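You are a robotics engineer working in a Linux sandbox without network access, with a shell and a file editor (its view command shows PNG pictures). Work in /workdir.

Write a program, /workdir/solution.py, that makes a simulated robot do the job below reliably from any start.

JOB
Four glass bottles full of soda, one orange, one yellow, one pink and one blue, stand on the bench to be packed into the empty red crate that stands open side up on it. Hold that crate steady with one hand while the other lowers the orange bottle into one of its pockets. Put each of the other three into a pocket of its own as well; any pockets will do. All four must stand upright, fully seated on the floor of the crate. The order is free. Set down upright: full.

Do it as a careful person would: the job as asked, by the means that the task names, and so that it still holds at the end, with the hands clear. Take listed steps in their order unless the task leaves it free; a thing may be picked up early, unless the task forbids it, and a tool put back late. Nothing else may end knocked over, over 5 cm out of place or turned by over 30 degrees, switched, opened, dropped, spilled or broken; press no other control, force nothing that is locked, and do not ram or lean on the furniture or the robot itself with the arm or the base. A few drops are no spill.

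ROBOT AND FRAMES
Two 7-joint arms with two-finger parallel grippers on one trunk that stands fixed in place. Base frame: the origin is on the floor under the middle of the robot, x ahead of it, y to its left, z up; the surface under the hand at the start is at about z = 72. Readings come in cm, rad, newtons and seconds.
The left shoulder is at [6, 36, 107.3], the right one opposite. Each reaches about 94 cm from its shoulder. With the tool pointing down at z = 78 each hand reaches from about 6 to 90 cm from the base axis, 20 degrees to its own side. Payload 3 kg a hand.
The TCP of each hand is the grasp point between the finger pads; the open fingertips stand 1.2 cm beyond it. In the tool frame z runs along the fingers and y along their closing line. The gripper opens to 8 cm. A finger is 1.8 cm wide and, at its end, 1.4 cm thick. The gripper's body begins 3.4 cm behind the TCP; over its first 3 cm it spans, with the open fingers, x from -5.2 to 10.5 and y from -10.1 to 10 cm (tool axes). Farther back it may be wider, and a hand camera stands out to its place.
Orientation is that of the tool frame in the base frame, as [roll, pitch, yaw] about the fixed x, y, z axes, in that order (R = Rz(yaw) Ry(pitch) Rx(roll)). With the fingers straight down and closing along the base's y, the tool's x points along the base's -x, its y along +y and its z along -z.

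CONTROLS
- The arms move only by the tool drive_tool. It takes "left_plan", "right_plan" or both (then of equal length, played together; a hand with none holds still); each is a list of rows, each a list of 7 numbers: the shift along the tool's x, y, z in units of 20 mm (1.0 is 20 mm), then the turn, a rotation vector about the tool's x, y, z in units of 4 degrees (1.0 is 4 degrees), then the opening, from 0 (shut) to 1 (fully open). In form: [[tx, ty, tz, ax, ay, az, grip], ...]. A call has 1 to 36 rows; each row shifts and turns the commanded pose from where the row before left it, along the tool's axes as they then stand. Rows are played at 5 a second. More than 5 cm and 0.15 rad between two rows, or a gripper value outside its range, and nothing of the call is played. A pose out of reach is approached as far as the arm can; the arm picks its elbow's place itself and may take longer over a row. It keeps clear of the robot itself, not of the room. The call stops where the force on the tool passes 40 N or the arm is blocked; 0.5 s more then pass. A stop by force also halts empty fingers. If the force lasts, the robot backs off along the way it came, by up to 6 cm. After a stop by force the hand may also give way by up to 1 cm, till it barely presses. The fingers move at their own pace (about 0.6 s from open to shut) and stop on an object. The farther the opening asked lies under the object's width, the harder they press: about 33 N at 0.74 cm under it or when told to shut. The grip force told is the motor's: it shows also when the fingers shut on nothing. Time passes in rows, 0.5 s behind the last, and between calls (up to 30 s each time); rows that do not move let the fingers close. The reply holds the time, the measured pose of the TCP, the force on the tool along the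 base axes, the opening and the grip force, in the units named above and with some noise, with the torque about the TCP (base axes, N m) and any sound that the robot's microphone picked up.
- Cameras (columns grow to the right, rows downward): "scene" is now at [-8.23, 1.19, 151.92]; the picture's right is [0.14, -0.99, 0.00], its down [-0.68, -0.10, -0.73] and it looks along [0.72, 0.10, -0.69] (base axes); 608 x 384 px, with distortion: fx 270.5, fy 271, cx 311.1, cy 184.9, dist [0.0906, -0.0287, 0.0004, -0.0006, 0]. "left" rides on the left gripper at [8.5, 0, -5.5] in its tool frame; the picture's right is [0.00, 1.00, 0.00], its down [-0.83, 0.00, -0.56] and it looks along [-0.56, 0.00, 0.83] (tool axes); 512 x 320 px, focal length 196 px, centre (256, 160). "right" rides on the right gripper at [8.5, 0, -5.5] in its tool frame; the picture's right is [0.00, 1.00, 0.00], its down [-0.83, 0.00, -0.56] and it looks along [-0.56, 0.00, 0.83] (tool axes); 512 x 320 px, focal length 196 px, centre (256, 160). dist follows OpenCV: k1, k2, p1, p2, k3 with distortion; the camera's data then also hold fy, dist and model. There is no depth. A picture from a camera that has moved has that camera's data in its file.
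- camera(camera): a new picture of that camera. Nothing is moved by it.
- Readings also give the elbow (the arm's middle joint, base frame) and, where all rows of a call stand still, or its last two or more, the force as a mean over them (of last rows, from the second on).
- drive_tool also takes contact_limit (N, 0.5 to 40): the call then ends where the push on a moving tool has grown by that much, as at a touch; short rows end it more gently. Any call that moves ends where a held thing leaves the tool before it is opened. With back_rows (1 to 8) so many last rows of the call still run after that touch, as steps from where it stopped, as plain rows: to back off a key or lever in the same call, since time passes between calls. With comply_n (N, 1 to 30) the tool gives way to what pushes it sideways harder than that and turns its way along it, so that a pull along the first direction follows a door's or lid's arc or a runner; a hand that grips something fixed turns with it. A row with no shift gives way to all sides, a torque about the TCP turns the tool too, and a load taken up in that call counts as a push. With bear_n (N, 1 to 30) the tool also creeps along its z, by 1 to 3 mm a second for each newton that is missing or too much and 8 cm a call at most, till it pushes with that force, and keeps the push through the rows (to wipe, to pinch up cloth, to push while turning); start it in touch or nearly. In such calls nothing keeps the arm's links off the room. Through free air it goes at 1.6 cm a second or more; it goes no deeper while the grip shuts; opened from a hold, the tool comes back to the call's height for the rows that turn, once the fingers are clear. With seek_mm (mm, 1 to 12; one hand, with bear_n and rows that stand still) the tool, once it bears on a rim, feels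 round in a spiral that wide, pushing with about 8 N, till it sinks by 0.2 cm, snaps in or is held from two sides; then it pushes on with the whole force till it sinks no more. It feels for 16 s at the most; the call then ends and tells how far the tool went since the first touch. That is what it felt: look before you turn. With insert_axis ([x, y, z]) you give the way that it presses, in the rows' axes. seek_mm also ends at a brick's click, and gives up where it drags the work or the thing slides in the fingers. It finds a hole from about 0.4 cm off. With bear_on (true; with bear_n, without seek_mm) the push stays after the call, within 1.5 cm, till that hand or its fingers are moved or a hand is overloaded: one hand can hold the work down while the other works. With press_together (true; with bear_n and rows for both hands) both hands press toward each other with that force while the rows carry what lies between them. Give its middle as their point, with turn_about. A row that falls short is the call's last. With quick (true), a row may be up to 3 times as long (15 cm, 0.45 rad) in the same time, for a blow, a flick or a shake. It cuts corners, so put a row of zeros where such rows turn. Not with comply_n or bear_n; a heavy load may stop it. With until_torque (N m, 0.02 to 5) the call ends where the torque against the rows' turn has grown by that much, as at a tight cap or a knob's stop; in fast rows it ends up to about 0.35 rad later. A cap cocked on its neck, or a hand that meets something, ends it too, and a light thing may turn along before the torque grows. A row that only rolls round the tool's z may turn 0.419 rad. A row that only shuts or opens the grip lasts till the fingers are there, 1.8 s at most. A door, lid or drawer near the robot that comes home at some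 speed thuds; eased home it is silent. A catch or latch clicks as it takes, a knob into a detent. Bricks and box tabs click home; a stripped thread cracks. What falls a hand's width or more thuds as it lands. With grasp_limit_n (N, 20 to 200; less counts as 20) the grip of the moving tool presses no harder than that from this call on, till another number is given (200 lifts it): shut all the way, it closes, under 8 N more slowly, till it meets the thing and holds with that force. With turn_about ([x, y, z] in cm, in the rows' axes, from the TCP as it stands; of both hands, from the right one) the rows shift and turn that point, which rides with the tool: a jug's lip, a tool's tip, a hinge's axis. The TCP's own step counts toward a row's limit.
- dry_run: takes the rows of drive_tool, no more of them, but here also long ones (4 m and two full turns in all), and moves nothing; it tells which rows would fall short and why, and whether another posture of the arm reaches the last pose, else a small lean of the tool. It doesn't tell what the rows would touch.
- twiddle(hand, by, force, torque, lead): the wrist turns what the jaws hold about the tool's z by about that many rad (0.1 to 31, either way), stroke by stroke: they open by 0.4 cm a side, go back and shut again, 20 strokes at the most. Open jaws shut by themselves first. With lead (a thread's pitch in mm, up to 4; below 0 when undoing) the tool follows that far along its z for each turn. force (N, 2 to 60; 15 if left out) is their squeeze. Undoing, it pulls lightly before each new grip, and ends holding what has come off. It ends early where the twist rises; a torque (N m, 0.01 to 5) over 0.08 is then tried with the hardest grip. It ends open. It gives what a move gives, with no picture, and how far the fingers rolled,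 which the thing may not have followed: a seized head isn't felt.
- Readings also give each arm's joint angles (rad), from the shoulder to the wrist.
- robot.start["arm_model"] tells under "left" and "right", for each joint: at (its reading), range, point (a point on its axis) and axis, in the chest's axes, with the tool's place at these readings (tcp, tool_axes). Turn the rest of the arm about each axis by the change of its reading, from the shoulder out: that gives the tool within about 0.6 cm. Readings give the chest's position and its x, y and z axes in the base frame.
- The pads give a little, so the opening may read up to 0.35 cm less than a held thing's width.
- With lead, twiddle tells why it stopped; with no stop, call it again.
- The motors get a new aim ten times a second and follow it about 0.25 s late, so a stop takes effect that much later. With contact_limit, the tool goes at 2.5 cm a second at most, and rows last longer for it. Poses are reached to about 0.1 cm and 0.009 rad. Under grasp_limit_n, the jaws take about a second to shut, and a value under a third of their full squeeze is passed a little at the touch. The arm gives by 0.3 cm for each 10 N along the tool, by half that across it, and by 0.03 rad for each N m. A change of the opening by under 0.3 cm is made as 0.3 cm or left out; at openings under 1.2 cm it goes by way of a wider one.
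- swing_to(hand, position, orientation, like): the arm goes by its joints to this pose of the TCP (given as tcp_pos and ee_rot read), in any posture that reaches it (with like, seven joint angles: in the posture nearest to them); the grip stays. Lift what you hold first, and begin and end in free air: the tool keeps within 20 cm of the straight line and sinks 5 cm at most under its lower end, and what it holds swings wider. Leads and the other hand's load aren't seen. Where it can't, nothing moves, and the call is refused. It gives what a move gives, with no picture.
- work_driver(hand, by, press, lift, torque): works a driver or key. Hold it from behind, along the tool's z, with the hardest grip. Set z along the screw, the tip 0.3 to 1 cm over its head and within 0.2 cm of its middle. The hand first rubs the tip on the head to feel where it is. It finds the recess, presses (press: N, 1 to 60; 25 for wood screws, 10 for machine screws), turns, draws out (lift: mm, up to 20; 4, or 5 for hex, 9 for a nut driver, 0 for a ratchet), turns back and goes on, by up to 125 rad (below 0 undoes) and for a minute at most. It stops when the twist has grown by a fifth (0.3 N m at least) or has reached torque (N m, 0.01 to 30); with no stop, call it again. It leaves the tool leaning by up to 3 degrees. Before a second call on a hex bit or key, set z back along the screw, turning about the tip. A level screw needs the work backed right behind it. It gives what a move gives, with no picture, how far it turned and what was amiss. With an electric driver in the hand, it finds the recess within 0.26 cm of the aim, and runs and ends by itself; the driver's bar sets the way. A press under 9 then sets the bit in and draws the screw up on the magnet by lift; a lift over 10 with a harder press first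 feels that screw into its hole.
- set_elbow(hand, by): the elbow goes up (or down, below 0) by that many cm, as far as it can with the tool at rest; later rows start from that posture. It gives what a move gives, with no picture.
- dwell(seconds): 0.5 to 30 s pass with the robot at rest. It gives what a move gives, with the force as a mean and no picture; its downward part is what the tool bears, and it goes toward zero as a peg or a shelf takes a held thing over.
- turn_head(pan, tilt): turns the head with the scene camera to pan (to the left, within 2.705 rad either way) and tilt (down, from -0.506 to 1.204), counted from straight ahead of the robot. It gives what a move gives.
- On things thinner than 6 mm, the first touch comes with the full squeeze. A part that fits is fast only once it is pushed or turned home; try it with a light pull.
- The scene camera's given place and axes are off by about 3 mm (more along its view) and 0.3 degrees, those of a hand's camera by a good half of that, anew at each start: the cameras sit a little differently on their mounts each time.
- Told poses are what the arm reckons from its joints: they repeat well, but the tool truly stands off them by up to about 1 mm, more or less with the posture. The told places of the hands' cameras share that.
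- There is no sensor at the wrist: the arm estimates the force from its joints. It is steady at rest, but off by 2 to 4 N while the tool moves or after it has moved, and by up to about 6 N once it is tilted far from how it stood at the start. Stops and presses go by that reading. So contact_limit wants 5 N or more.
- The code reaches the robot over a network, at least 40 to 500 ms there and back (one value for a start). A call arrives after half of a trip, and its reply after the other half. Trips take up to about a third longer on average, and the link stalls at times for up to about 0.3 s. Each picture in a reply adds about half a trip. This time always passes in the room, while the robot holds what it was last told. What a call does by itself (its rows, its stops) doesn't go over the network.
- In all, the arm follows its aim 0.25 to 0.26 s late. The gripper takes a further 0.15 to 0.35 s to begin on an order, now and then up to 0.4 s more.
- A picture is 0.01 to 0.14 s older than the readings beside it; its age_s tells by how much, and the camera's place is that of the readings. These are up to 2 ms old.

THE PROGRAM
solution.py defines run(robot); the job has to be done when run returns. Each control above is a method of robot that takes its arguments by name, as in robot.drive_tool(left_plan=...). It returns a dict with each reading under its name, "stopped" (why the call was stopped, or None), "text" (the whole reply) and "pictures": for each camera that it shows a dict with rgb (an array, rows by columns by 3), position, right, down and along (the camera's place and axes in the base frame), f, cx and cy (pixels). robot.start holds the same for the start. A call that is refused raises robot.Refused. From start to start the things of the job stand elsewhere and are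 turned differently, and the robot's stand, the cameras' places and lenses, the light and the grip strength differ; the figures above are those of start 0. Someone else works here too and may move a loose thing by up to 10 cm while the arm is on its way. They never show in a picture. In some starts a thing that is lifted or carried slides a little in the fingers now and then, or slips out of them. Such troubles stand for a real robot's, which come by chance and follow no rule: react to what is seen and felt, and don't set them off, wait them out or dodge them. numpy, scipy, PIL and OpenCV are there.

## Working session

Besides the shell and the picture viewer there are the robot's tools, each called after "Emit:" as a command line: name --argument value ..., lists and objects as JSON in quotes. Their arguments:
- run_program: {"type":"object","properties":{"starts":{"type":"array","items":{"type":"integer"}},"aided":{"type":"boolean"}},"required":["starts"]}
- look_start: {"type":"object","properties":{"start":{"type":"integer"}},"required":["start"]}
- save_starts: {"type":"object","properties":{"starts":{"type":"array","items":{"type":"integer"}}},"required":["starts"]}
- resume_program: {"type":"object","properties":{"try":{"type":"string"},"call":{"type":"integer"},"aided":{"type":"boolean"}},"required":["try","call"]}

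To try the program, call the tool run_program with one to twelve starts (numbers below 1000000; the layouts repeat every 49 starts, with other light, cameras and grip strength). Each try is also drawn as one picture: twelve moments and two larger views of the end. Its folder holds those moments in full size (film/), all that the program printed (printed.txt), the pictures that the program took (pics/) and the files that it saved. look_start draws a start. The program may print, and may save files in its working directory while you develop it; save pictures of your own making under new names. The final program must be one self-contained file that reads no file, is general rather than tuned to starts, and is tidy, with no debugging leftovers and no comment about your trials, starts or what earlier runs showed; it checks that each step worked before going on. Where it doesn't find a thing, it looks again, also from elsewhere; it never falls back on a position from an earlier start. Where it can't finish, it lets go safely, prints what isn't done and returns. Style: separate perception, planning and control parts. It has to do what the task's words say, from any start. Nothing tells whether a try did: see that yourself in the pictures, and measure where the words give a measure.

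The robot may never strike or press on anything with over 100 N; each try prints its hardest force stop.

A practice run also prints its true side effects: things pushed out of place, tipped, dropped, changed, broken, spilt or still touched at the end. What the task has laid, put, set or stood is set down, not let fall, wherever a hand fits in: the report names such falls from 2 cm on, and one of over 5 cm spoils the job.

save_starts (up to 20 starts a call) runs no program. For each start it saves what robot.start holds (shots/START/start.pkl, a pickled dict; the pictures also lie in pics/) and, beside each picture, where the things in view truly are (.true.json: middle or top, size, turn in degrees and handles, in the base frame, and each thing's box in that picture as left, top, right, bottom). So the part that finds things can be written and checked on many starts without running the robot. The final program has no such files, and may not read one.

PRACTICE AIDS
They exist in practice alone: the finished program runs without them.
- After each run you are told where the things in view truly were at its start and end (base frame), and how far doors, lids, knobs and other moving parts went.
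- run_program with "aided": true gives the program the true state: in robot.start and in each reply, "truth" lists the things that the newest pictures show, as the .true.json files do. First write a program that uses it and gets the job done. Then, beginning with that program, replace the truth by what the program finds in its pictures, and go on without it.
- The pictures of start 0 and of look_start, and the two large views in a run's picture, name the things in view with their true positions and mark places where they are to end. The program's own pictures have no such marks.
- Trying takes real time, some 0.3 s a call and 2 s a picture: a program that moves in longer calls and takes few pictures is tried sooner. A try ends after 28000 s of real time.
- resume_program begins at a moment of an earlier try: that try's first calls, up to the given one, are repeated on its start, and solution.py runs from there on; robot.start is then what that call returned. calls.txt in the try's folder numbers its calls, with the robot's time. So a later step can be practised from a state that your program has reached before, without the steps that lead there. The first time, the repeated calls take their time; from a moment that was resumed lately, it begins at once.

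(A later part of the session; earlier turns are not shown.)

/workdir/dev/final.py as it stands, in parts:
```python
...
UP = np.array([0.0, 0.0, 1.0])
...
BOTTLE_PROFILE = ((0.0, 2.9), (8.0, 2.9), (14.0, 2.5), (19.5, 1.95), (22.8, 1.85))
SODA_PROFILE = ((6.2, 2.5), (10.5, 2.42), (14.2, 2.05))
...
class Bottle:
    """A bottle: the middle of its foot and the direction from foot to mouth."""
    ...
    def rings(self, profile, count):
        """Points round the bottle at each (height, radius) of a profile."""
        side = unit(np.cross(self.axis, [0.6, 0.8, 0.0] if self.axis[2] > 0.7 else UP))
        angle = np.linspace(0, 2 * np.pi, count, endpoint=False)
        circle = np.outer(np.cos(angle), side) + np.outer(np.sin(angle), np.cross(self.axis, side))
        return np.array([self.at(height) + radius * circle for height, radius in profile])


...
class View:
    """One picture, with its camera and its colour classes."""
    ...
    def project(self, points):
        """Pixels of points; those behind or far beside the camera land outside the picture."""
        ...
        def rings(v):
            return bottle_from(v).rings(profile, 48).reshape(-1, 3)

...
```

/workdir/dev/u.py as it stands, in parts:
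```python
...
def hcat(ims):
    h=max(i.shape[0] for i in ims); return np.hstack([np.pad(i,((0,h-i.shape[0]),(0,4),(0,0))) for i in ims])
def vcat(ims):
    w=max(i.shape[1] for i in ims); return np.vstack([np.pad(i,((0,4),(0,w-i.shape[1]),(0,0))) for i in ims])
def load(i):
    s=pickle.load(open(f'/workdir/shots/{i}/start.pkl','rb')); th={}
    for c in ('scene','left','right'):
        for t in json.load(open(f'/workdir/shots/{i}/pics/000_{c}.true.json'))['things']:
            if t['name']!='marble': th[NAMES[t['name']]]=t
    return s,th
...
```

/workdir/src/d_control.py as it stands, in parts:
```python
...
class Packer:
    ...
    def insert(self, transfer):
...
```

```bash
cd /workdir && cat src/b2_scene.py src/c_plan.py
```

```text
def crate_shift(before, after):
    """How far the crate's corners lie from where they were."""
    corners = np.array([[1, 1, 0], [1, -1, 0], [-1, 1, 0], [-1, -1, 0]]) * np.r_[CRATE_HALF, 0]
    return float(np.linalg.norm(after.world(corners) - before.world(corners), axis=1).max())


def find_crates(views):
    """The red crate to pack (or None) and the other crates on the bench."""
    red, others = [], []
    for paint, found in (("red crate", red), ("orange crate", others)):
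        for rough, score in search_crates(views, paint, 3):
            crate, fit = fit_crate(rough, views, paint, windows=paint == "red crate")
            if score * fit.support > 0.14:
                found.append(crate)
    between_arms = [crate for crate in red if abs(crate.y) < 36]
    target = min(between_arms, key=lambda crate: np.hypot(crate.x, crate.y), default=None)
    return target, [crate for crate in red if crate is not target] + others


def find_bottle(colour, views, scene):
    """The bottle of a colour on the bench, or None."""
    hidden = hidden_by_crates(scene.crate, scene.neighbours)
    best, best_score = None, 0.2
    for rough, evidence in search_bottle(colour, views, [scene.crate, *scene.neighbours], hidden):
        bottle, fit = fit_standing_bottle(rough, colour, views, hidden, (4, 2))
        if evidence * fit.support > best_score:
            best, best_score = bottle, evidence * fit.support
    return best


def with_crate(scene, crate):
    """The scene with the crate, and the bottles in it, at a new pose."""
    crate.yaw += np.pi * np.round((scene.crate.yaw - crate.yaw) / np.pi)
    seated = {colour: Bottle(crate.seat(pocket)) for colour, pocket in scene.packed.items()}
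    return Scene(crate, scene.neighbours, {**scene.bottles, **seated}, scene.packed)


def read_scene(views, known):
    """The scene as the views show it; of what is known, only the packed bottles are kept."""
    crate, neighbours = find_crates(views)
    if crate is None:
        return None
    scene = with_crate(Scene(known.crate, neighbours, {}, known.packed), crate) if known else Scene(crate, neighbours)
    for colour in COLOURS:
        bottle = None if colour in scene.packed else find_bottle(colour, views, scene)
        if bottle:
            scene.bottles[colour] = bottle
    return scene


def track_scene(views, scene):
    """The scene brought up to date with new views."""
    crate, fit = fit_crate(scene.crate, views)
    if fit.support < 0.5:
        crate = find_crates(views)[0] or scene.crate
    scene = with_crate(scene, crate)
    for colour in COLOURS:
        bottle = None if colour in scene.packed else find_bottle(colour, views, scene)
        if bottle:
            scene.bottles[colour] = bottle
    return scene


# ---------------------------------------------------------------------------
# Planning
#
# A hand's pose is [x, y, z, heading, lean]: heading is where its camera side
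# points, and lean tips its wrist toward that side, about the closing line.
# ---------------------------------------------------------------------------

SIDE = {"left": 1.0, "right": -1.0}
OTHER = {"left": "right", "right": "left"}
UPPER_ARM, FOREARM, FOREARM_BEND = 32.66, 39.28, 0.212
WRIST_BACK, WRIST_ASIDE = 20.7, 8.8
ROLL_RANGE = (-3.5, 1.93)
STRETCH_RANGE = (22.5, 70.6)

FREE_HEIGHT = RIM + 9.0
CARRY_HEIGHT = RIM + NECK + 3.0
ENTRY_HEIGHT = BENCH + POST_TOP + NECK + 1.5
HOLD_DEPTH = 1.0
BOTTLE_GAP, RELEASE_GAP, RIM_GAP = 6.4, 5.2, 5.0
LEAST_CLEARANCE, LEAST_ARM_GAP = 0.5, 2.0

Transfer = namedtuple("Transfer", "cost colour hand pocket grasp seat hold")


def shoulder(hand):
    return np.array([6.0, 36.0 * SIDE[hand], 107.3])


def make_pose(position, heading, lean):
    position, heading, lean = np.asarray(position, float), np.asarray(heading)[..., None], np.asarray(lean)[..., None]
    shape = np.broadcast_shapes(position.shape[:-1], heading.shape[:-1], lean.shape[:-1])
    return np.concatenate([np.broadcast_to(p, shape + p.shape[-1:]) for p in (position, heading, lean)], axis=-1)


def at_height(poses, z):
    poses = np.array(poses, float)
    poses[..., 2] = z
    return poses


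def tool_axes(poses):
    """The tool's x, y and z axes, as rows."""
    ahead, cos, sin = level(poses[..., 3]), np.cos(poses[..., 4:]), np.sin(poses[..., 4:])
    return np.stack([cos * ahead - sin * UP, np.cross(ahead, UP), -sin * ahead - cos * UP], axis=-2)


def from_tool(poses, points):
    return poses[..., None, :3] + points @ tool_axes(poses)


Posture = namedtuple("Posture", "elbow wrist forearm housing stretch roll")


def posture(hand, poses):
    """How the arm stands at the poses, with its elbow up."""
    axes, base = tool_axes(poses), shoulder(hand)
    x, z = axes[..., 0, :], axes[..., 2, :]
    back = poses[..., :3] - WRIST_BACK * z
    forearm = unit((back - base) * [1, 1, 0])
    for _ in range(5):
        outward = unit(forearm - z * np.sum(forearm * z, axis=-1, keepdims=True))
        wrist = back - WRIST_ASIDE * outward
        stretch = np.linalg.norm(wrist - base, axis=-1, keepdims=True)
        line = (wrist - base) / stretch
        up = unit(UP - line * line[..., 2:])
        bend = np.arccos(np.clip((stretch ** 2 + FOREARM ** 2 - UPPER_ARM ** 2) / (2 * stretch * FOREARM), -1, 1))
        forearm = np.cos(bend + FOREARM_BEND) * line - np.sin(bend + FOREARM_BEND) * up
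    elbow = wrist - FOREARM * (np.cos(bend) * line - np.sin(bend) * up)
    roll = np.arctan2(np.sum(np.cross(outward, x) * z, axis=-1), -np.sum(outward * x, axis=-1))
    rough = poses[..., 3] - np.pi - np.arctan2(line[..., 1], line[..., 0])
    roll += 2 * np.pi * np.round((rough - roll) / (2 * np.pi))
    return Posture(elbow, wrist, forearm, SIDE[hand] * np.cross(z, outward), stretch[..., 0], SIDE[hand] * roll)


def box_points(low, high, step=1.5):
    """Points on the faces of a box."""
    grid = np.stack(np.meshgrid(*[np.linspace(a, b, int(np.ceil((b - a) / step)) + 1) for a, b in zip(low, high)]), -1)
    grid = grid.reshape(-1, 3)
    return grid[np.any(np.isclose(grid, low) | np.isclose(grid, high), axis=1)]


def hand_points():
    """Points on the gripper's body, camera and flange, in the tool frame."""
    body = box_points((-3.15, -10.2, -10.6), (3.15, 10.1, -3.4), 1.7)
    body[:, 0] *= np.interp(body[:, 2], [-8.0, -3.4], [1.0, 0.75]) * np.interp(np.abs(body[:, 1]), [4, 10], [1.0, 0.7])
    tip = Rotation.from_rotvec([0, -0.6, 0]).as_matrix()
    camera = box_points((-1.3, -1.3, -1.3), (1.3, 1.3, 1.3)) @ tip.T + [9.1, 0.0, -6.5]
    stalk = np.linspace([3.5, 0.0, -8.3], [7.5, 0.0, -6.6], 4)
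    flange = np.array([[4.5 * np.cos(a), 4.5 * np.sin(a), z]
                       for a in np.arange(0, 2 * np.pi, np.pi / 10) for z in (-11.0, -13.0, -15.0, -17.0)])
    return np.vstack([body, camera, stalk, flange, box_points((-5.2, -2.0, -8.0), (-3.2, 2.0, -4.2), 2.0),
                      box_points((-2.0, 4.5, -15.0), (2.0, 10.0, -11.3), 2.0),
                      box_points((-1.0, -10.5, -12.5), (1.0, -4.5, -10.6), 2.0)])


HAND_POINTS = hand_points()
HAND_BALLS = np.array([[0, y, -7.0, 4.6] for y in (-7, -3.5, 0, 3.5, 7)]
                      + [[0, 0, -0.5, 3.0], [-3.5, 0, -6.2, 3.0], [9.1, 0, -6.5, 2.4], [5.5, 0, -8.0, 1.8],
                         [0, 0, -13.5, 5.2], [0, 7.3, -13.0, 3.0], [0, -7.5, -11.0, 3.0]])
COLUMN_BALLS = np.array([[0, 0, z, 4.7] for z in (-17.5, -21.5, -25.5)])
# Balls round the wrist and forearm: back along the forearm, toward the wrist's housing, radius.
FOREARM_BALLS = np.array([[0, 0, 5.7], [0, 4.5, 5.7], [0, 8.5, 4.5], [6, 8.5, 4.0], [11, 8.0, 4.0], [16, 6.5, 4.5],
                          [21, 2.5, 6.0], [27, 0, 6.0], [33, 0, 6.0], [38, 0, 6.5]])


def finger_points(gap):
    tip = box_points((-0.9, gap / 2, -1.0), (0.9, gap / 2 + 1.4, 1.2), 2.2)
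    root = box_points((-1.05, gap / 2 + 1.0, -3.4), (1.05, gap / 2 + 2.6, -2.0), 2.2)
    return np.vstack([tip, root, tip * [1, -1, 1], root * [1, -1, 1]])


def arm_balls(hand, poses, with_hand=False):
    """Centres and radii of balls that cover the arm from the elbow on."""
    arm = posture(hand, poses)
    on_tool = np.vstack([COLUMN_BALLS, HAND_BALLS]) if with_hand else COLUMN_BALLS
    forearm = (arm.wrist[..., None, :] - FOREARM_BALLS[:, :1] * arm.forearm[..., None, :]
               + FOREARM_BALLS[:, 1:2] * arm.housing[..., None, :])
    link = (arm.wrist + poses[..., :3] - WRIST_BACK * tool_axes(poses)[..., 2, :]) / 2
    centres = np.concatenate([from_tool(poses, on_tool[:, :3]), forearm, link[..., None, :], arm.elbow[..., None, :]], -2)
    return centres, np.r_[on_tool[:, 3], FOREARM_BALLS[:, 2], 5.2, 7.0]


def prism_distance(beside, above):
    return np.hypot(np.maximum(beside, 0), np.maximum(above, 0)) + np.minimum(np.maximum(beside, above), 0)


def crate_distance(crate, points, hollow):
    local = crate.local(points)
    beside = prism_distance(np.abs(local[..., 0]) - CRATE_HALF[0], np.abs(local[..., 1]) - CRATE_HALF[1])
    if not hollow:
        return prism_distance(beside, local[..., 2] - CRATE_HEIGHT - 0.5) - 0.4
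    return np.minimum(prism_distance(np.maximum(beside, -beside - WALL), local[..., 2] - CRATE_HEIGHT),
                      prism_distance(beside, local[..., 2] - POST_TOP))


def bottle_distance(bottle, points):
    height = (points - bottle.foot) @ bottle.axis
    beside = np.linalg.norm(points - bottle.at(height), axis=-1) - np.interp(height, *zip(*BOTTLE_PROFILE))
    return prism_distance(beside, np.abs(height - BOTTLE_HEIGHT / 2) - BOTTLE_HEIGHT / 2)


def scene_distance(scene, points, skip=None):
    """How far points are from the crates and from the bottles but the one to skip."""
    distances = [crate_distance(scene.crate, points, hollow=True)]
    distances += [crate_distance(crate, points, hollow=False) for crate in scene.neighbours]
    distances += [bottle_distance(bottle, points) for colour, bottle in scene.bottles.items() if colour != skip]
    return np.min(distances, axis=0)


def clearance(scene, hand, poses, gap=None, skip=None):
    """The least distance of hand and arm from the scene at each pose; without a gap, fingers don't count."""
    points = HAND_POINTS if gap is None else np.vstack([HAND_POINTS, finger_points(gap)])
    centres, radii = arm_balls(hand, poses)
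    return np.minimum(scene_distance(scene, from_tool(poses, points), skip).min(axis=-1),
                      (scene_distance(scene, centres, skip) - radii).min(axis=-1))


def load_points(poses):
    """Points on a bottle that hangs upright from the poses."""
    shape = Bottle(-NECK * UP).rings(((0.0, 1.4), *BOTTLE_PROFILE[:-1]), 12).reshape(-1, 3)
    return poses[..., None, :3] + shape


def reachable(hand, poses):
    arm = posture(hand, poses)
    return ((arm.stretch > STRETCH_RANGE[0]) & (arm.stretch < STRETCH_RANGE[1] + 0.1)
            & (arm.roll > ROLL_RANGE[0]) & (arm.roll < ROLL_RANGE[1]))


def crowding(distance, least=LEAST_CLEARANCE, ample=3.0):
    return np.where(distance < least, np.inf, np.maximum(ample - distance, 0) ** 2)


def pose_cost(scene, hand, poses, gap=None, skip=None):
    """How awkward each of a list of poses is; infinite where it can't be taken."""
    cost = np.full(len(poses), np.inf)
    good = reachable(hand, poses)
    poses, arm = poses[good], posture(hand, poses[good])
    cost[good] = (crowding(clearance(scene, hand, poses, gap, skip)) + (poses[:, 4] / 0.25) ** 2
                  + (np.maximum(arm.stretch - 67, 0) / 3) ** 2 + (np.maximum(27 - arm.stretch, 0) / 3) ** 2
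                  + 0.1 * np.abs(arm.roll) + 4 * np.maximum(np.abs(arm.roll - np.mean(ROLL_RANGE)) - 2.4, 0))
    return cost


def within_reach(hand, poses):
    """The poses, drawn toward the shoulder as far as the arm's length requires."""
    poses = np.array(poses, float)
    for _ in range(5):
        excess = np.maximum(posture(hand, poses).stretch - STRETCH_RANGE[1], 0)
        poses[..., :3] += 1.15 * excess[..., None] * unit((shoulder(hand) - poses[..., :3]) * [1, 1, 0])
    return poses


def leg(hand, start, end):
    """Poses along a straight move, bent inward where it would be out of reach."""
    length = max(np.linalg.norm(end[:3] - start[:3]), 16 * np.abs(end[3:] - start[3:]).max())
    return within_reach(hand, np.linspace(start, end, int(length / 2) + 2))


def route(hand, start, end, height):
    """Three legs: from start up to a height, across, and down to end."""
    first, second = at_height(start, max(height, start[2])), at_height(end, max(height, end[2]))
    across = leg(hand, within_reach(hand, first), within_reach(hand, second))
    return [leg(hand, start, first), across, leg(hand, second, end)]


def carry_cost(scene, colour, hand, grasp, seat):
    """How awkward the way of a bottle from its grasp into its seat is."""
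    path = np.vstack(route(hand, grasp, at_height(seat, ENTRY_HEIGHT), CARRY_HEIGHT))
    whole = np.vstack([path, leg(hand, path[-1], seat)])
    if np.linalg.norm(path[-1, :2] - seat[:2]) > 0.05 or not reachable(hand, whole).all():
        return np.inf
    aside = np.linalg.norm(path[:, :2] - grasp[:2], axis=1) > 0.5
    aside &= np.linalg.norm(path[:, :2] - seat[:2], axis=1) > 0.5
    load = scene_distance(scene, load_points(path), colour).min(axis=1)
    return float(crowding(clearance(scene, hand, whole, RELEASE_GAP, colour).min())
                 + crowding(np.where(aside, load, load + 1.0).min(), least=1.2, ample=2.5))


def headings(hand, step):
    return np.pi + SIDE[hand] * np.arange(-4.6, 2.6, step)


def hold_options(scene, hand):
    """Ways to pinch the crate's rim from above, with their costs."""
    poses = []
    for normal, along in ((0, 1), (1, 0)):
        limit = CRATE_HALF[along] - 3.8
        for sign in (-1, 1):
            for s in np.linspace(-limit, limit, 9):
                spot = np.array([0.0, 0.0, CRATE_HEIGHT - HOLD_DEPTH])
                spot[[normal, along]] = sign * (CRATE_HALF[normal] - WALL / 2), s
                turns = scene.crate.yaw + np.pi * (along / 2 + np.arange(-2, 4))
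                poses.append(make_pose(scene.crate.world(spot), turns[:, None], np.radians(np.arange(-20, 21, 10))))
    poses = np.reshape(poses, (-1, 5))
    cost = 0.3 * pose_cost(scene, hand, poses)
    good = np.isfinite(cost) & reachable(hand, at_height(poses, RIM + 4))
    return poses[good], cost[good]


def arm_gap(hand, path, other_poses):
    """For each pose of the other arm, its least distance from this arm and its bottle along a path."""
    centres, radii = arm_balls(hand, path, with_hand=True)
    centres = np.concatenate([centres, path[:, None, :3] - np.outer([6, 12, 18], UP)], axis=1)
    radii = np.tile(np.r_[radii, 3.2, 3.6, 4.0], len(path))
    others, other_radii = arm_balls(OTHER[hand], other_poses, with_hand=True)
    return np.array([(np.linalg.norm(balls[:, None] - centres.reshape(-1, 3), axis=2)
                      - other_radii[:, None] - radii).min() for balls in others])


def with_hold(transfer, holds):
    """The transfer with the best of the holds for the other hand."""
    poses, costs = holds
    if not len(poses):
        return transfer._replace(cost=np.inf)
    path = np.vstack(route(transfer.hand, transfer.grasp, transfer.seat, CARRY_HEIGHT))[::2]
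    gap = arm_gap(transfer.hand, np.vstack([path, transfer.seat]), poses)
    costs = costs + 0.15 * crowding(gap, LEAST_ARM_GAP, 8.0)
    return transfer._replace(cost=transfer.cost + costs.min(), hold=poses[np.argmin(costs)])


def seat_options(scene, hand, lean, colour):
    """Poses that seat a bottle held with this lean in a free pocket: pockets, poses, costs."""
    pockets = [p for p in POCKETS if p not in scene.packed.values() and 0 < p[0] < 5 and 0 < p[1] < 3]
    places = np.array([scene.crate.seat(p) for p in pockets]) + NECK * UP
    turns = scene.crate.yaw + np.radians(np.arange(-180, 540, 7.5))
    turns = turns[(turns > headings(hand, 0.1).min()) & (turns < headings(hand, 0.1).max())]
    poses = make_pose(places[:, None], turns, lean).reshape(-1, 5)
    costs = pose_cost(scene, hand, poses, RELEASE_GAP, colour)
    good = np.flatnonzero(np.isfinite(costs) & reachable(hand, at_height(poses, ENTRY_HEIGHT)))
    return [pockets[k // len(turns)] for k in good], poses[good], costs[good]


def transfer_options(scene, colour, hand, leans):
    """For each pocket that it can go to, the best ways to put a standing bottle there, cheapest first."""
    pairs = {}
    for lean in leans:
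        grasps = make_pose(scene.bottles[colour].at(NECK), headings(hand, 0.1), lean)
        grasp_costs = pose_cost(scene, hand, grasps, BOTTLE_GAP, colour)
        if np.isfinite(grasp_costs).any():
            for pocket, seat, cost in zip(*seat_options(scene, hand, lean, colour)):
                total = cost + grasp_costs + 0.15 * np.abs(grasps[:, 3] - seat[3])
                best = np.argmin(total)
                pairs.setdefault(pocket, []).append(Transfer(total[best], colour, hand, pocket, grasps[best], seat, None))
    options = {}
    for pocket, transfers in pairs.items():
        transfers = [t._replace(cost=t.cost + carry_cost(scene, colour, hand, t.grasp, t.seat))
                     for t in sorted(transfers, key=lambda t: t.cost)[:12]]
        options[pocket] = sorted([t for t in transfers if np.isfinite(t.cost)], key=lambda t: t.cost)
    return {pocket: transfers for pocket, transfers in options.items() if transfers}


def best_transfers(scene, colour):
    """The best way of one bottle into each pocket that it can go to."""
    nearer = "left" if scene.bottles[colour].foot[1] > scene.crate.y else "right"
    for hand in (nearer, OTHER[nearer]):
        options = transfer_options(scene, colour, hand, np.radians([0, -6, 6, -12, 12, -18, 18]))
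        if colour == "orange" and options:
            holds = hold_options(scene, OTHER[hand])
            options = {pocket: [with_hold(t, holds) for t in transfers[:3]] for pocket, transfers in options.items()}
        best = {pocket: min(transfers, key=lambda t: t.cost) for pocket, transfers in options.items()}
        best = {pocket: transfer for pocket, transfer in best.items() if np.isfinite(transfer.cost)}
        if best:
            return best
    return {}


def plan_packing(scene, colours):
    """Transfers that give as many of the bottles as possible a pocket each, at the least cost."""
    options = [best_transfers(scene, colour) for colour in colours]
    costs = np.array([[found[p].cost if p in found else 1e4 for p in POCKETS] for found in options])
    return [options[row][POCKETS[column]] for row, column in zip(*linear_sum_assignment(costs))
            if POCKETS[column] in options[row]]


def carried_along(pose, before, after):
    """A pose planned for the crate at one place, for the crate at another."""
    return make_pose(after.world(before.local(pose[:3])), pose[3] + after.yaw - before.yaw, pose[4])
```

```bash
cd /workdir && cat src/d_control.py; cat dev/dbg.py dev/build.sh dev/u.py
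```

```text
# ---------------------------------------------------------------------------
# Control
# ---------------------------------------------------------------------------

FULL_GAP = 8.0
TOUCH_FORCE = 8.0
NECK_WIDTHS, WALL_WIDTHS = (3.0, 4.4), (0.4, 1.5)
LOOKOUTS = ((42.0, 46.0, 134.0), (56.0, 28.0, 128.0), (60.0, 48.0, 126.0), (38.0, 20.0, 130.0), (36.0, 60.0, 126.0))


class Setback(Exception):
    """A step didn't go as planned."""


class Arms:
    """Moves the hands along paths and takes pictures."""

    def __init__(self, robot):
        self.robot = robot
        self.readings = robot.start
        self.opening = {hand: self.width(hand) / FULL_GAP for hand in HANDS}

    def width(self, hand):
        return self.readings[f"{hand}_grip_width"]

    def frame(self, hand):
        """The TCP and the tool's axes, as rows."""
        axes = Rotation.from_euler("xyz", self.readings[f"{hand}_ee_rot"]).as_matrix().T
        return np.array(self.readings[f"{hand}_tcp_pos"], float), axes

    def pose(self, hand):
        """The hand's pose, its heading counted in the way that the wrist is wound."""
        position, (x, y, z) = self.frame(hand)
        pose = make_pose(position, np.arctan2(y[0], -y[1]), np.arctan2(-x[2], -z[2]))
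        unwound = self.readings[f"{hand}_joint angles"][6] - posture(hand, pose).roll
        pose[3] += SIDE[hand] * 2 * np.pi * np.round(unwound / (2 * np.pi))
        return pose

    def play(self, hand, rows, **options):
        """Play rows; the reason why they were stopped, or None."""
        for first in range(0, len(rows), 36):
            self.readings = self.robot.drive_tool(**{f"{hand}_plan": rows[first:first + 36]}, **options)
            if self.readings["stopped"]:
                return self.readings["stopped"]
        return None

    def rows_through(self, hand, poses):
        position, axes = self.frame(hand)
        rows = []
        for pose in poses:
            turn = Rotation.from_matrix(axes @ tool_axes(pose).T).as_rotvec(degrees=True)
            rows.append([*(axes @ (pose[:3] - position) / 2).tolist(), *(turn / 4).tolist(), self.opening[hand]])
            position, axes = pose[:3], tool_axes(pose)
        return rows

    def spaced(self, hand, path, step, eased):
        """Poses along a path from where the hand is, a row apart."""
        path = np.vstack([self.pose(hand), path[1:]])
        change = np.diff(path, axis=0)
        lengths = np.maximum(np.linalg.norm(change[:, :3], axis=1), 28 * np.linalg.norm(change[:, 3:], axis=1))
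        along = np.r_[0, np.cumsum(lengths + 1e-6)]
        count = int(along[-1] / step) + 1
        speeds = np.minimum(np.minimum(np.arange(count + 4), np.arange(count + 4)[::-1]) + 1, 5.0 if count > 1 else 1.0)
        speeds = np.minimum(speeds, 3.0) if eased and along[-1] > 1 else np.ones(count)
        wanted = np.cumsum(speeds) / speeds.sum() * along[-1]
        return np.stack([np.interp(wanted, along, column) for column in path.T], axis=1)

    def follow(self, hand, path, step=3.5):
        """Move through free air."""
        if np.abs((path - self.pose(hand)) * [1, 1, 1, 20, 20]).max() < 0.08:
            return
        stopped = self.play(hand, self.rows_through(hand, self.spaced(hand, path, step, eased=True)))
        if stopped or np.linalg.norm(self.pose(hand)[:3] - path[-1, :3]) > 1.0:
            raise Setback(f"the {hand} hand didn't get through: {stopped}")

    def feel(self, hand, path, force=TOUCH_FORCE, step=0.5):
        """Move slowly until something is touched; whether it was."""
        poses = self.spaced(hand, path, step, eased=False)
        for first in range(0, len(poses), 36):
            if self.play(hand, self.rows_through(hand, poses[first:first + 36]), contact_limit=force):
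                return True
        return False

    def straight(self, hand, pose):
        return leg(hand, self.pose(hand), pose)

    def travel(self, hand, pose, height=FREE_HEIGHT):
        """Move an empty hand over the crates to a pose."""
        for path in route(hand, self.pose(hand), pose, height):
            self.follow(hand, path)

    def set_gap(self, hand, gap):
        self.opening[hand] = gap / FULL_GAP
        self.play(hand, [[0.0] * 6 + [self.opening[hand]]])

    def grips(self, hand, widths):
        return self.opening[hand] == 0 and widths[0] < self.width(hand) < widths[1]

    def view(self, camera, picture=None):
        """A camera's view, without the parts that the robot itself covers."""
        view = View(picture or self.robot.camera(camera=camera)["pictures"][camera])
        for hand in HANDS:
            pose = self.pose(hand)
            if hand == camera:
                for finger in np.split(finger_points(self.width(hand) - 0.6) * [1.3, 1.15, 1.1], 4):
                    view.block(from_tool(pose, finger))
                fingers = finger_points(self.width(hand)) * [1.3, 1.15, 1.1]
                for finger in np.split(fingers, 2):
                    view.block(from_tool(pose, finger))
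            else:
                centres, radii = arm_balls(hand, pose, with_hand=True)
                view.block_balls(centres, radii + 1.0)
        return view


class Packer:
    """Does the job, step by step, and checks each step."""

    def __init__(self, robot):
        self.arms = Arms(robot)
        self.scene = None

    # --- looking -----------------------------------------------------------

    def look_around(self):
        return [self.arms.view(camera) for camera in ("scene", *HANDS)]

    def go_to_lookout(self, hand, index=0):
        x, y, z = LOOKOUTS[index]
        if self.arms.pose(hand)[2] < FREE_HEIGHT:
            self.arms.follow(hand, self.arms.straight(hand, at_height(self.arms.pose(hand), FREE_HEIGHT)))
        self.arms.follow(hand, self.arms.straight(hand, make_pose([x, y * SIDE[hand], z], np.pi, -0.12)))

    def survey(self, views=()):
        """Find the crate and all the bottles, from more and more places until all are found."""
        views = list(views)
        for index in range(len(LOOKOUTS)):
            for hand in HANDS:
                self.go_to_lookout(hand, index)
            views += self.look_around()
            self.scene = read_scene(views, self.scene)
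            if self.scene and len(self.scene.bottles) == len(COLOURS) and index > 0:
                break
        for hand in HANDS:
            self.go_to_lookout(hand)
        if not self.scene:
            raise Setback("the empty red crate wasn't found")

    def check_unmoved(self, colour):
        """Look at the bench again; a setback if the crate or the bottle is no longer where it was."""
        crate, bottle = self.scene.crate, self.scene.bottles[colour]
        self.scene = track_scene(self.look_around(), self.scene)
        if colour not in self.scene.bottles:
            raise Setback(f"the {colour} bottle is no longer in sight")
        if np.linalg.norm(self.scene.bottles[colour].foot - bottle.foot) > 2.0:
            raise Setback(f"the {colour} bottle isn't where it was")
        if crate_shift(crate, self.scene.crate) > 1.2:
            raise Setback("the crate isn't where it was")

    def refit_bottle(self, hand, colour):
        """Measure a standing bottle with the hand's own camera."""
        hidden = hidden_by_crates(self.scene.crate, self.scene.neighbours)
        bottle, fit = fit_standing_bottle(self.scene.bottles[colour], colour, [self.arms.view(hand)], hidden,
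                                          (14, 8, 4, 2))
        if fit.support < 0.4:
            raise Setback(f"the {colour} bottle isn't under the hand")
        self.scene.bottles[colour] = bottle
        return bottle

    # --- holding the crate -------------------------------------------------

    def hold_crate(self, hand, pose):
        arms, planned = self.arms, self.scene.crate
        arms.set_gap(hand, RIM_GAP)
        arms.travel(hand, within_reach(hand, at_height(pose, FREE_HEIGHT)))
        self.scene = track_scene(self.look_around(), self.scene)
        if crate_shift(planned, self.scene.crate) > 1.2:
            raise Setback("the crate isn't where it was")
        pose = carried_along(pose, planned, self.scene.crate)
        arms.follow(hand, arms.straight(hand, at_height(pose, RIM + 3.5)))
        if arms.feel(hand, arms.straight(hand, pose)):
            raise Setback("the hand met something on its way to the rim")
        arms.set_gap(hand, 0.0)
        if not arms.grips(hand, WALL_WIDTHS):
            raise Setback("the jaws didn't close on the rim")

    def let_go(self, hand, gap):
        """Open the jaws and draw the hand up clear."""
        arms = self.arms
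        if arms.opening[hand] == 0:
            arms.set_gap(hand, gap)
        if arms.pose(hand)[2] < FREE_HEIGHT - 1:
            arms.follow(hand, arms.straight(hand, at_height(arms.pose(hand), FREE_HEIGHT)), step=2.0)

    # --- moving a bottle ---------------------------------------------------

    def grasp(self, hand, colour, planned):
        arms = self.arms

        def target(rise=0.0):
            return make_pose(self.scene.bottles[colour].at(NECK + rise), *planned[3:])

        self.refit_bottle(hand, colour)
        arms.follow(hand, arms.straight(hand, within_reach(hand, target(FREE_HEIGHT - BENCH - NECK))))
        if arms.feel(hand, arms.straight(hand, target(5.5)), step=1.0):
            raise Setback("the hand met something on its way to the bottle")
        self.refit_bottle(hand, colour)
        arms.follow(hand, arms.straight(hand, target(5.5)))
        if arms.feel(hand, arms.straight(hand, target())):
            raise Setback("the hand met something at the bottle")
        self.refit_bottle(hand, colour)
        arms.follow(hand, arms.straight(hand, target()))
        arms.set_gap(hand, 0.0)
        if not arms.grips(hand, NECK_WIDTHS):
            raise Setback(f"the jaws didn't close on the {colour} bottle")
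        position, axes = arms.frame(hand)
        self.load = Bottle(axes @ (self.scene.bottles[colour].foot - position), axes @ UP)

    def look_at_load(self, hand, colour):
        """Measure how the bottle hangs in the jaws; gives the view with the bottle left out."""
        if not self.arms.grips(hand, NECK_WIDTHS):
            raise Setback(f"the {colour} bottle left the jaws")
        view = self.arms.view(hand)
        position, axes = self.arms.frame(hand)
        bottle = Bottle(position + self.load.foot @ axes, self.load.axis @ axes)
        seen, fit = fit_held_bottle(bottle, self.arms.pose(hand)[3], colour, view)
        if fit.support > 0.4:
            bottle = seen
            self.load = Bottle(axes @ (bottle.foot - position), axes @ bottle.axis)
        view.block(bottle.rings([(z, r + 0.4) for z, r in BOTTLE_PROFILE], 12))
        return view

    def pose_over(self, pocket, heading, height, offset=(0.0, 0.0)):
        """The pose that has the held bottle upright, its foot at a height over a pocket's floor."""
        pose = make_pose(np.zeros(3), heading, np.arctan2(-self.load.axis[0], -self.load.axis[2]))
        foot = self.scene.crate.seat(pocket) + np.array([*offset, height]) @ self.scene.crate.axes
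        pose[:3] = foot - self.load.foot @ tool_axes(pose)
        return pose

    def refit_crate(self, views):
        crate, fit = fit_crate(self.scene.crate, views, reaches=(8, 4, 2))
        if fit.support < 0.45:
            raise Setback("the crate isn't where it was")
        self.scene.crate = crate

    def carry(self, transfer):
        arms, hand, colour = self.arms, transfer.hand, transfer.colour
        over_posts = ENTRY_HEIGHT - BENCH - NECK - CRATE_FLOOR
        arms.follow(hand, arms.straight(hand, at_height(arms.pose(hand), BENCH + NECK + 2.5)), step=1.0)
        self.look_at_load(hand, colour)
        up, across, _ = route(hand, arms.pose(hand), at_height(transfer.seat, ENTRY_HEIGHT), CARRY_HEIGHT)
        arms.follow(hand, up, step=2.5)
        self.look_at_load(hand, colour)
        arms.follow(hand, across, step=2.5)
        views = [self.look_at_load(hand, colour)]
        self.refit_crate(views)
        entry = self.pose_over(transfer.pocket, transfer.seat[3], over_posts)
        arms.follow(hand, route(hand, arms.pose(hand), entry, 0.0)[2], step=2.0)
        views.append(self.look_at_load(hand, colour))
        self.refit_crate(views)
        arms.follow(hand, arms.straight(hand, self.pose_over(transfer.pocket, transfer.seat[3], over_posts)))

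    def insert(self, transfer):
        arms, hand = self.arms, transfer.hand
        ring = [r * level(a)[:2] for r in (0.55, 1.0) for a in np.radians([0, 180, 90, 270, 45, 225, 135, 315])]
        for offset in [(0.0, 0.0), *ring]:
            def over(height):
                return self.pose_over(transfer.pocket, transfer.seat[3], height, offset)

            arms.follow(hand, arms.straight(hand, at_height(over(0.0), arms.pose(hand)[2])))
            touched = (arms.feel(hand, arms.straight(hand, over(1.2)))
                       or arms.feel(hand, arms.straight(hand, over(-1.5)), step=0.2))
            gap = arms.pose(hand)[2] - over(0.0)[2]
            self.look_at_load(hand, transfer.colour)
            if touched and gap < 0.8:
                return
            arms.follow(hand, arms.straight(hand, at_height(arms.pose(hand), arms.pose(hand)[2] + 1.5)))
        raise Setback(f"the {transfer.colour} bottle doesn't go into its pocket")

    def pack(self, transfer):
        arms, hand, colour = self.arms, transfer.hand, transfer.colour
        self.go_to_lookout(OTHER[hand])
        arms.set_gap(hand, BOTTLE_GAP)
        arms.travel(hand, within_reach(hand, at_height(transfer.grasp, FREE_HEIGHT)))
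        self.check_unmoved(colour)
        if transfer.hold is not None:
            self.hold_crate(OTHER[hand], transfer.hold)
        self.grasp(hand, colour, transfer.grasp)
        self.carry(transfer)
        self.insert(transfer)
        self.let_go(hand, RELEASE_GAP)
        self.scene.packed[colour] = transfer.pocket
        self.scene.bottles[colour] = Bottle(self.scene.crate.seat(transfer.pocket))
        self.refit_bottle(hand, colour)
        if transfer.hold is not None:
            self.go_to_lookout(hand)
            self.let_go(OTHER[hand], RIM_GAP)
        print(f"The {colour} bottle stands in pocket {transfer.pocket}.")

    def pack_all(self):
        self.survey([self.arms.view(camera, picture) for camera, picture in self.arms.readings["pictures"].items()])
        plan = []
        for _ in range(8):
            left = [colour for colour in COLOURS if colour not in self.scene.packed and colour in self.scene.bottles]
            if not left:
                break
            plan = plan or plan_packing(self.scene, left)
            try:
                self.pack(plan.pop(0))
            except Setback as setback:
                print(f"Setback: {setback}.")
                plan = []
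                if any(self.arms.grips(hand, NECK_WIDTHS) for hand in HANDS):
                    return
                for hand in HANDS:
                    self.let_go(hand, RELEASE_GAP)
                self.survey()
        for hand in HANDS:
            self.go_to_lookout(hand)


def run(robot):
    Packer(robot).pack_all()


# ---- development wrapper ----
import pickle as _pk, time as _tm, traceback as _tb
np.set_printoptions(precision=2,suppress=True,linewidth=220)
_NAMES={'spare crate':'crate','full orange soda':'orange','full lemon soda':'yellow','full rose soda':'pink','full blueberry soda':'blue'}
class _Proxy:
    def __init__(s,r):
        s._r=r; s.start=r.start; s.Refused=r.Refused; s.log=[]; s.truth={}; s.n=0; s.last=r.start; s.where=''
        s._t(r.start)
        for c,p in r.start.get('pictures',{}).items(): s._pic(c,p)
    def _t(s,o):
        for t in o.get('truth',[]) or []:
            if t['name'] in _NAMES: s.truth[_NAMES[t['name']]]=t
    def _pic(s,c,p):
        p=dict(p); p['png']=cv2.imencode('.png',p.pop('rgb'))[1]
        s.log.append(dict(n=s.n,cam=c,pic=p,truth=dict(s.truth),where=s.where,state={k:v for k,v in s.last.items() if k not in('pictures','truth','text')}))
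    def __getattr__(s,name):
        def f(**k):
            o=getattr(s._r,name)(**k); s.n+=1; s._t(o)
            st=[x.name for x in _tb.extract_stack()[:-1] if not x.name.startswith(('_','<')) and x.name not in('f','g','run','play','pack_all','view')]
            s.where='/'.join(st[-4:])
            if name=='camera': s._pic(k['camera'],o['pictures'][k['camera']])
            elif name!='dry_run':
                s.last=o; h='left' if 'left_plan' in k or k.get('hand')=='left' else 'right'
                extra={a:b for a,b in o.items() if 'sound' in a or 'heard' in a}
                print(f"  #{s.n} t{o['t']} {s.where} {h[0]} n{len(k.get(h+'_plan',[]))} {o[h+'_tcp_pos']} F{o[h+'_contact_force']} w{o[h+'_grip_width']} q7 {o[h+'_joint angles'][6]}",o['stopped'] or '',extra or '')
            return o
        return f
_P=None
def _wrap(name,show):
    fn=globals()[name]
    def g(*a,**k):
        t=_tm.process_time(); o=fn(*a,**k); m=show(a,o)
        if m: print(f'   >{name} {m} [{_tm.process_time()-t:.1f}s]')
        return o
    globals()[name]=g
def _berr(c,b):
    t=_P.truth.get(c)
    return '' if not t else f" err {b.at(11.4)-t['centre']} ttilt {t['tilt']}"
def _cerr(c):
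    t=_P.truth.get('crate')
    return '' if not t else f" err {np.array([c.x,c.y])-t['centre'][:2]} {(np.degrees(c.yaw)-t['yaw']+90)%180-90:.1f}"
def _caller(): return _tb.extract_stack()[-4].name
_wrap('fit_crate',lambda a,o: _caller()!='find_crates' and f"{o[0].x:.2f} {o[0].y:.2f} {np.degrees(o[0].yaw):.1f} sup {o[1].support:.2f} sp {o[1].spread[:2]}"+_cerr(o[0]))
_wrap('fit_standing_bottle',lambda a,o: _caller()!='find_bottle' and f"{a[1]} {o[0].foot} sup {o[1].support:.2f} sp {o[1].spread}"+_berr(a[1],o[0]))
_wrap('find_bottle',lambda a,o: f"{a[0]} {o and o.foot} {o and o.axis}"+(_berr(a[0],o) if o else ''))
_wrap('fit_held_bottle',lambda a,o: f"{a[2]} d {o[1].values[:3]} {np.degrees(o[1].values[3:])} tilt {np.degrees(o[0].tilt):.1f} sup {o[1].support:.2f}"+_berr(a[2],o[0]))
_wrap('find_crates',lambda a,o: str([c and (round(float(c.x),1),round(float(c.y),1),round(float(np.degrees(c.yaw)),1)) for c in [o[0],*o[1]]]))
_wrap('plan_packing',lambda a,o: ' '.join(f"|{t.colour} {t.hand} c{t.cost:.1f} {t.pocket} h{np.degrees(t.grasp[3]):.0f}>{np.degrees(t.seat[3]):.0f} l{np.degrees(t.grasp[4]):.0f}" for t in o) or 'none')
_run=run
def run(robot):
    global _P
    _P=_Proxy(robot)
    try: _run(_P)
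    finally:
        _pk.dump(_P.log,open('log.pkl','wb'))
#!/bin/bash
cd /workdir
cat src/a_head.py src/b_percept.py src/b2_scene.py src/c_plan.py src/d_control.py > dev/final.py
if [ "$1" = final ]; then cp dev/final.py solution.py; else cat dev/final.py dev/dbg.py > solution.py; fi
python3 -c "import ast;ast.parse(open('solution.py').read())"; wc -l solution.py
import pickle,cv2,numpy as np,json
from scipy.spatial.transform import Rotation as Rot
def Rm(rpy): return Rot.from_euler('xyz',rpy).as_matrix()
def proj(p,X):
    X=np.asarray(X,float)-np.array(p['position']); z=X@np.array(p['along'])
    x=X@np.array(p['right'])/z; y=X@np.array(p['down'])/z
    if 'dist' in p and p['dist'] is not None:
        k1,k2,p1,p2,k3=p['dist']; r=x*x+y*y; g=1+k1*r+k2*r*r+k3*r**3
        x,y=x*g+2*p1*x*y+p2*(r+2*x*x),y*g+p1*(r+2*y*y)+2*p2*x*y
    return np.stack([p['cx']+p['f']*x,p['cy']+p.get('fy',p['f'])*y],-1)
def rect(p,o,a,b,ra,rb,s):
    "orthographic resample on the plane o+a*u+b*v ; u to right, v up"
    u=np.arange(ra[0],ra[1],1/s); v=np.arange(rb[1],rb[0],-1/s)
    X=np.array(o)+u[None,:,None]*np.array(a)+v[:,None,None]*np.array(b)
    q=proj(p,X).astype(np.float32)-0.5
    im=cv2.remap(p['rgb'][:,:,::-1].copy(),q[...,0],q[...,1],cv2.INTER_CUBIC)
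    st=1 if s>=20 else 2
    for k in range(int(np.ceil(ra[0])),int(ra[1])+1):
        x=int(round((k-ra[0])*s)); cv2.line(im,(x,0),(x,6),(0,255,0),1)
        if k%st==0: cv2.putText(im,str(k),(x-6,18),0,0.35,(0,255,0),1)
    for k in range(int(np.ceil(rb[0])),int(rb[1])+1):
        y=int(round((rb[1]-k)*s)); cv2.line(im,(0,y),(6,y),(0,255,0),1)
        if k%st==0: cv2.putText(im,str(k),(8,y+4),0,0.35,(0,255,0),1)
    for k in range(int(np.ceil(ra[0])),int(ra[1])+1):
        for j in range(int(np.ceil(rb[0])),int(rb[1])+1):
            if k%(2*st)==0 and j%(2*st)==0: cv2.circle(im,(int(round((k-ra[0])*s)),int(round((rb[1]-j)*s))),1,(0,255,255),-1)
    return im
def hcat(ims):
    h=max(i.shape[0] for i in ims); return np.hstack([np.pad(i,((0,h-i.shape[0]),(0,4),(0,0))) for i in ims])
def vcat(ims):
    w=max(i.shape[1] for i in ims); return np.vstack([np.pad(i,((0,4),(0,w-i.shape[1]),(0,0))) for i in ims])
def load(i):
    s=pickle.load(open(f'/workdir/shots/{i}/start.pkl','rb')); th={}
    for c in ('scene','left','right'):
        for t in json.load(open(f'/workdir/shots/{i}/pics/000_{c}.true.json'))['things']:
            if t['name']!='marble': th[NAMES[t['name']]]=t
    return s,th
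NAMES={'spare crate':'crate','full orange soda':'orange','full lemon soda':'yellow','full rose soda':'pink','full blueberry soda':'blue'}
```

View /workdir/runs/006_start0/film.png

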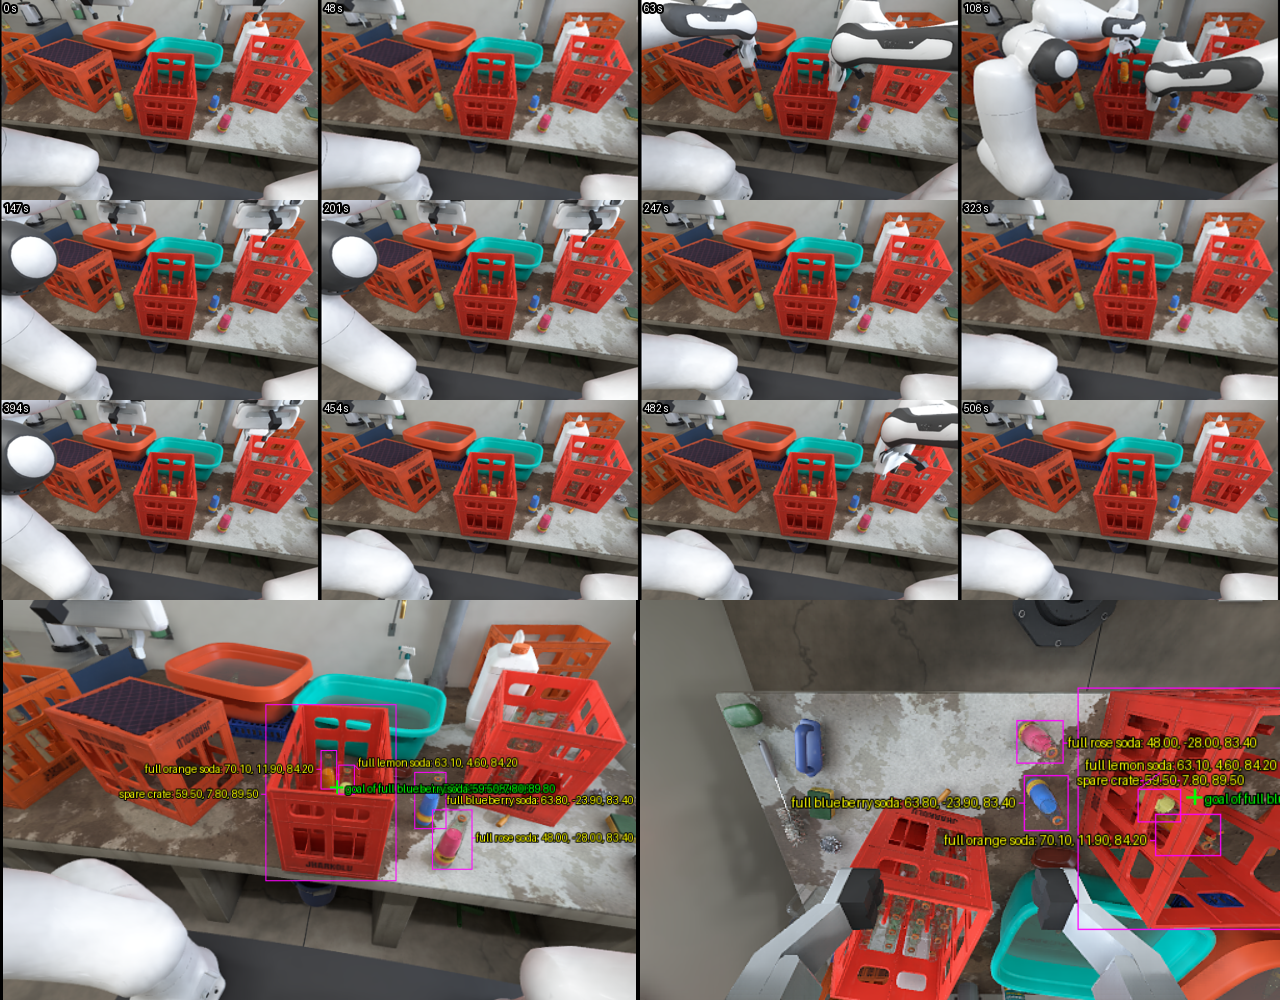

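```bash
cd /workdir && cat > dev/lg.py <<'EOF'
import pickle,cv2,numpy as np,sys,glob
sys.path.insert(0,'/workdir/dev')
def loadlog(run):
    f=glob.glob(f'/workdir/runs/{run}*/log.pkl')[0]
    L=pickle.load(open(f,'rb'))
    for e in L:
        p=e['pic']; p['rgb']=cv2.imdecode(p['png'],1)
    return L
if __name__=='__main__':
    for e in loadlog(sys.argv[1]):
        h=e['cam']
        print(e['n'],h,e['where'],e['state'].get(h+'_tcp_pos'))
EOF
python3 dev/lg.py 006 | grep -v survey | head -70
```

```text
0 scene  None
0 right  [51.47, -18.39, 136.75]
0 left  [45.68, 29.02, 136.91]
17 scene pack/check_unmoved/look_around None
18 left pack/check_unmoved/look_around [48.18, 33.13, 116.04]
19 right pack/check_unmoved/look_around [42.01, -46.07, 133.97]
23 scene pack/hold_crate/look_around None
24 left pack/hold_crate/look_around [48.17, 33.14, 116.04]
25 right pack/hold_crate/look_around [38.62, -3.46, 116.0]
29 left pack/grasp/refit_bottle [48.18, 33.13, 116.04]
32 left pack/grasp/refit_bottle [48.11, 32.38, 98.36]
35 left pack/grasp/refit_bottle [47.94, 32.37, 92.77]
39 left pack/carry/look_at_load [48.02, 32.78, 95.25]
41 left pack/carry/look_at_load [48.15, 32.83, 130.85]
43 left pack/carry/look_at_load [66.65, 12.71, 130.87]
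45 left pack/carry/look_at_load [69.82, 11.73, 111.93]
50 left pack/insert/look_at_load [70.02, 11.68, 93.69]
53 left pack/refit_bottle [69.97, 11.62, 115.98]
71 scene pack/check_unmoved/look_around None
72 left pack/check_unmoved/look_around [57.48, 42.69, 115.93]
73 right pack/check_unmoved/look_around [41.94, -46.0, 134.0]
74 left pack/grasp/refit_bottle [57.48, 42.69, 115.93]
77 left pack/grasp/refit_bottle [57.34, 41.76, 98.17]
94 scene pack/check_unmoved/look_around None
95 left pack/check_unmoved/look_around [57.43, 42.66, 116.02]
96 right pack/check_unmoved/look_around [41.98, -45.92, 134.04]
97 left pack/grasp/refit_bottle [57.43, 42.66, 116.02]
100 left pack/grasp/refit_bottle [57.99, 40.72, 98.16]
118 scene pack/check_unmoved/look_around None
119 left pack/check_unmoved/look_around [57.47, 42.69, 116.08]
120 right pack/check_unmoved/look_around [41.99, -45.98, 134.04]
121 left pack/grasp/refit_bottle [57.47, 42.69, 116.08]
136 scene pack/check_unmoved/look_around None
137 left pack/check_unmoved/look_around [57.52, 42.71, 116.05]
138 right pack/check_unmoved/look_around [42.04, -46.05, 134.02]
139 left pack/grasp/refit_bottle [57.52, 42.71, 116.05]
142 left pack/grasp/refit_bottle [57.74, 40.76, 98.39]
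145 left pack/grasp/refit_bottle [57.37, 42.26, 92.89]
149 left pack/carry/look_at_load [57.25, 42.37, 95.31]
151 left pack/carry/look_at_load [57.13, 42.42, 130.82]
153 left pack/carry/look_at_load [62.07, 5.23, 130.93]
155 left pack/carry/look_at_load [63.07, 4.42, 112.21]
158 left pack/insert/look_at_load [63.12, 4.44, 93.6]
161 left pack/refit_bottle [62.96, 4.61, 115.96]
176 scene pack/check_unmoved/look_around None
177 left pack/check_unmoved/look_around [42.01, 46.06, 133.93]
178 right pack/check_unmoved/look_around [48.17, -27.95, 116.02]
179 right pack/grasp/refit_bottle [48.17, -27.95, 116.02]
194 scene pack/check_unmoved/look_around None
195 left pack/check_unmoved/look_around [41.97, 46.04, 134.06]
196 right pack/check_unmoved/look_around [48.17, -27.99, 115.93]
197 right pack/grasp/refit_bottle [48.17, -27.99, 115.93]
212 scene pack/check_unmoved/look_around None
213 left pack/check_unmoved/look_around [42.02, 45.97, 133.99]
214 right pack/check_unmoved/look_around [48.18, -28.0, 115.97]
215 right pack/grasp/refit_bottle [48.18, -28.0, 115.97]
```

```bash
cd /workdir && cat > dev/t6.py <<'EOF'
import sys; sys.path.insert(0,'/workdir/dev')
from lg import *; from u import *
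exec(open('/workdir/dev/final.py').read())
run=sys.argv[1]; items=[a.split(':') for a in sys.argv[2:]]
L={e['n']:e for e in loadlog(run)}
tiles=[]
for n,c in items:
    e=L[int(n)]; v=View(e['pic']); t=e['truth'][c]
    b=Bottle(np.array(t['centre'])-11.4*UP)
    px=v.project(b.rings(BOTTLE_PROFILE,16).reshape(-1,3))
    lo,hi=px.min(0),px.max(0); m=(lo+hi)/2; r=max((hi-lo).max()/2+8,25)
    S=400/(2*r)
    M=np.array([[S,0,200-S*m[0]],[0,S,200-S*m[1]]])
    im=cv2.warpAffine(e['pic']['rgb'][:,:,::-1].copy(),M,(400,400),flags=cv2.INTER_CUBIC)
    for prof,col in ((SODA_PROFILE[::2],(0,255,0)),(((21.1,1.15),(22.8,1.85)),(255,255,0))):
        for ring in b.rings(prof,20):
            for q in v.project(ring): cv2.circle(im,tuple(np.round(M@[*q,1]).astype(int)),1,col,-1)
    cv2.putText(im,f'{n} {c}',(4,14),0,0.5,(255,255,255),1)
    tiles.append(im)
cv2.imwrite('/workdir/v/a.png',vcat([hcat(tiles[i:i+4]) for i in range(0,len(tiles),4)]))
EOF
python3 dev/t6.py 006 29:orange 32:orange 35:orange 43:orange 139:yellow 142:yellow 145:yellow 155:yellow 179:pink 53:orange 161:yellow 158:yellow
```

```text
(no output)
```

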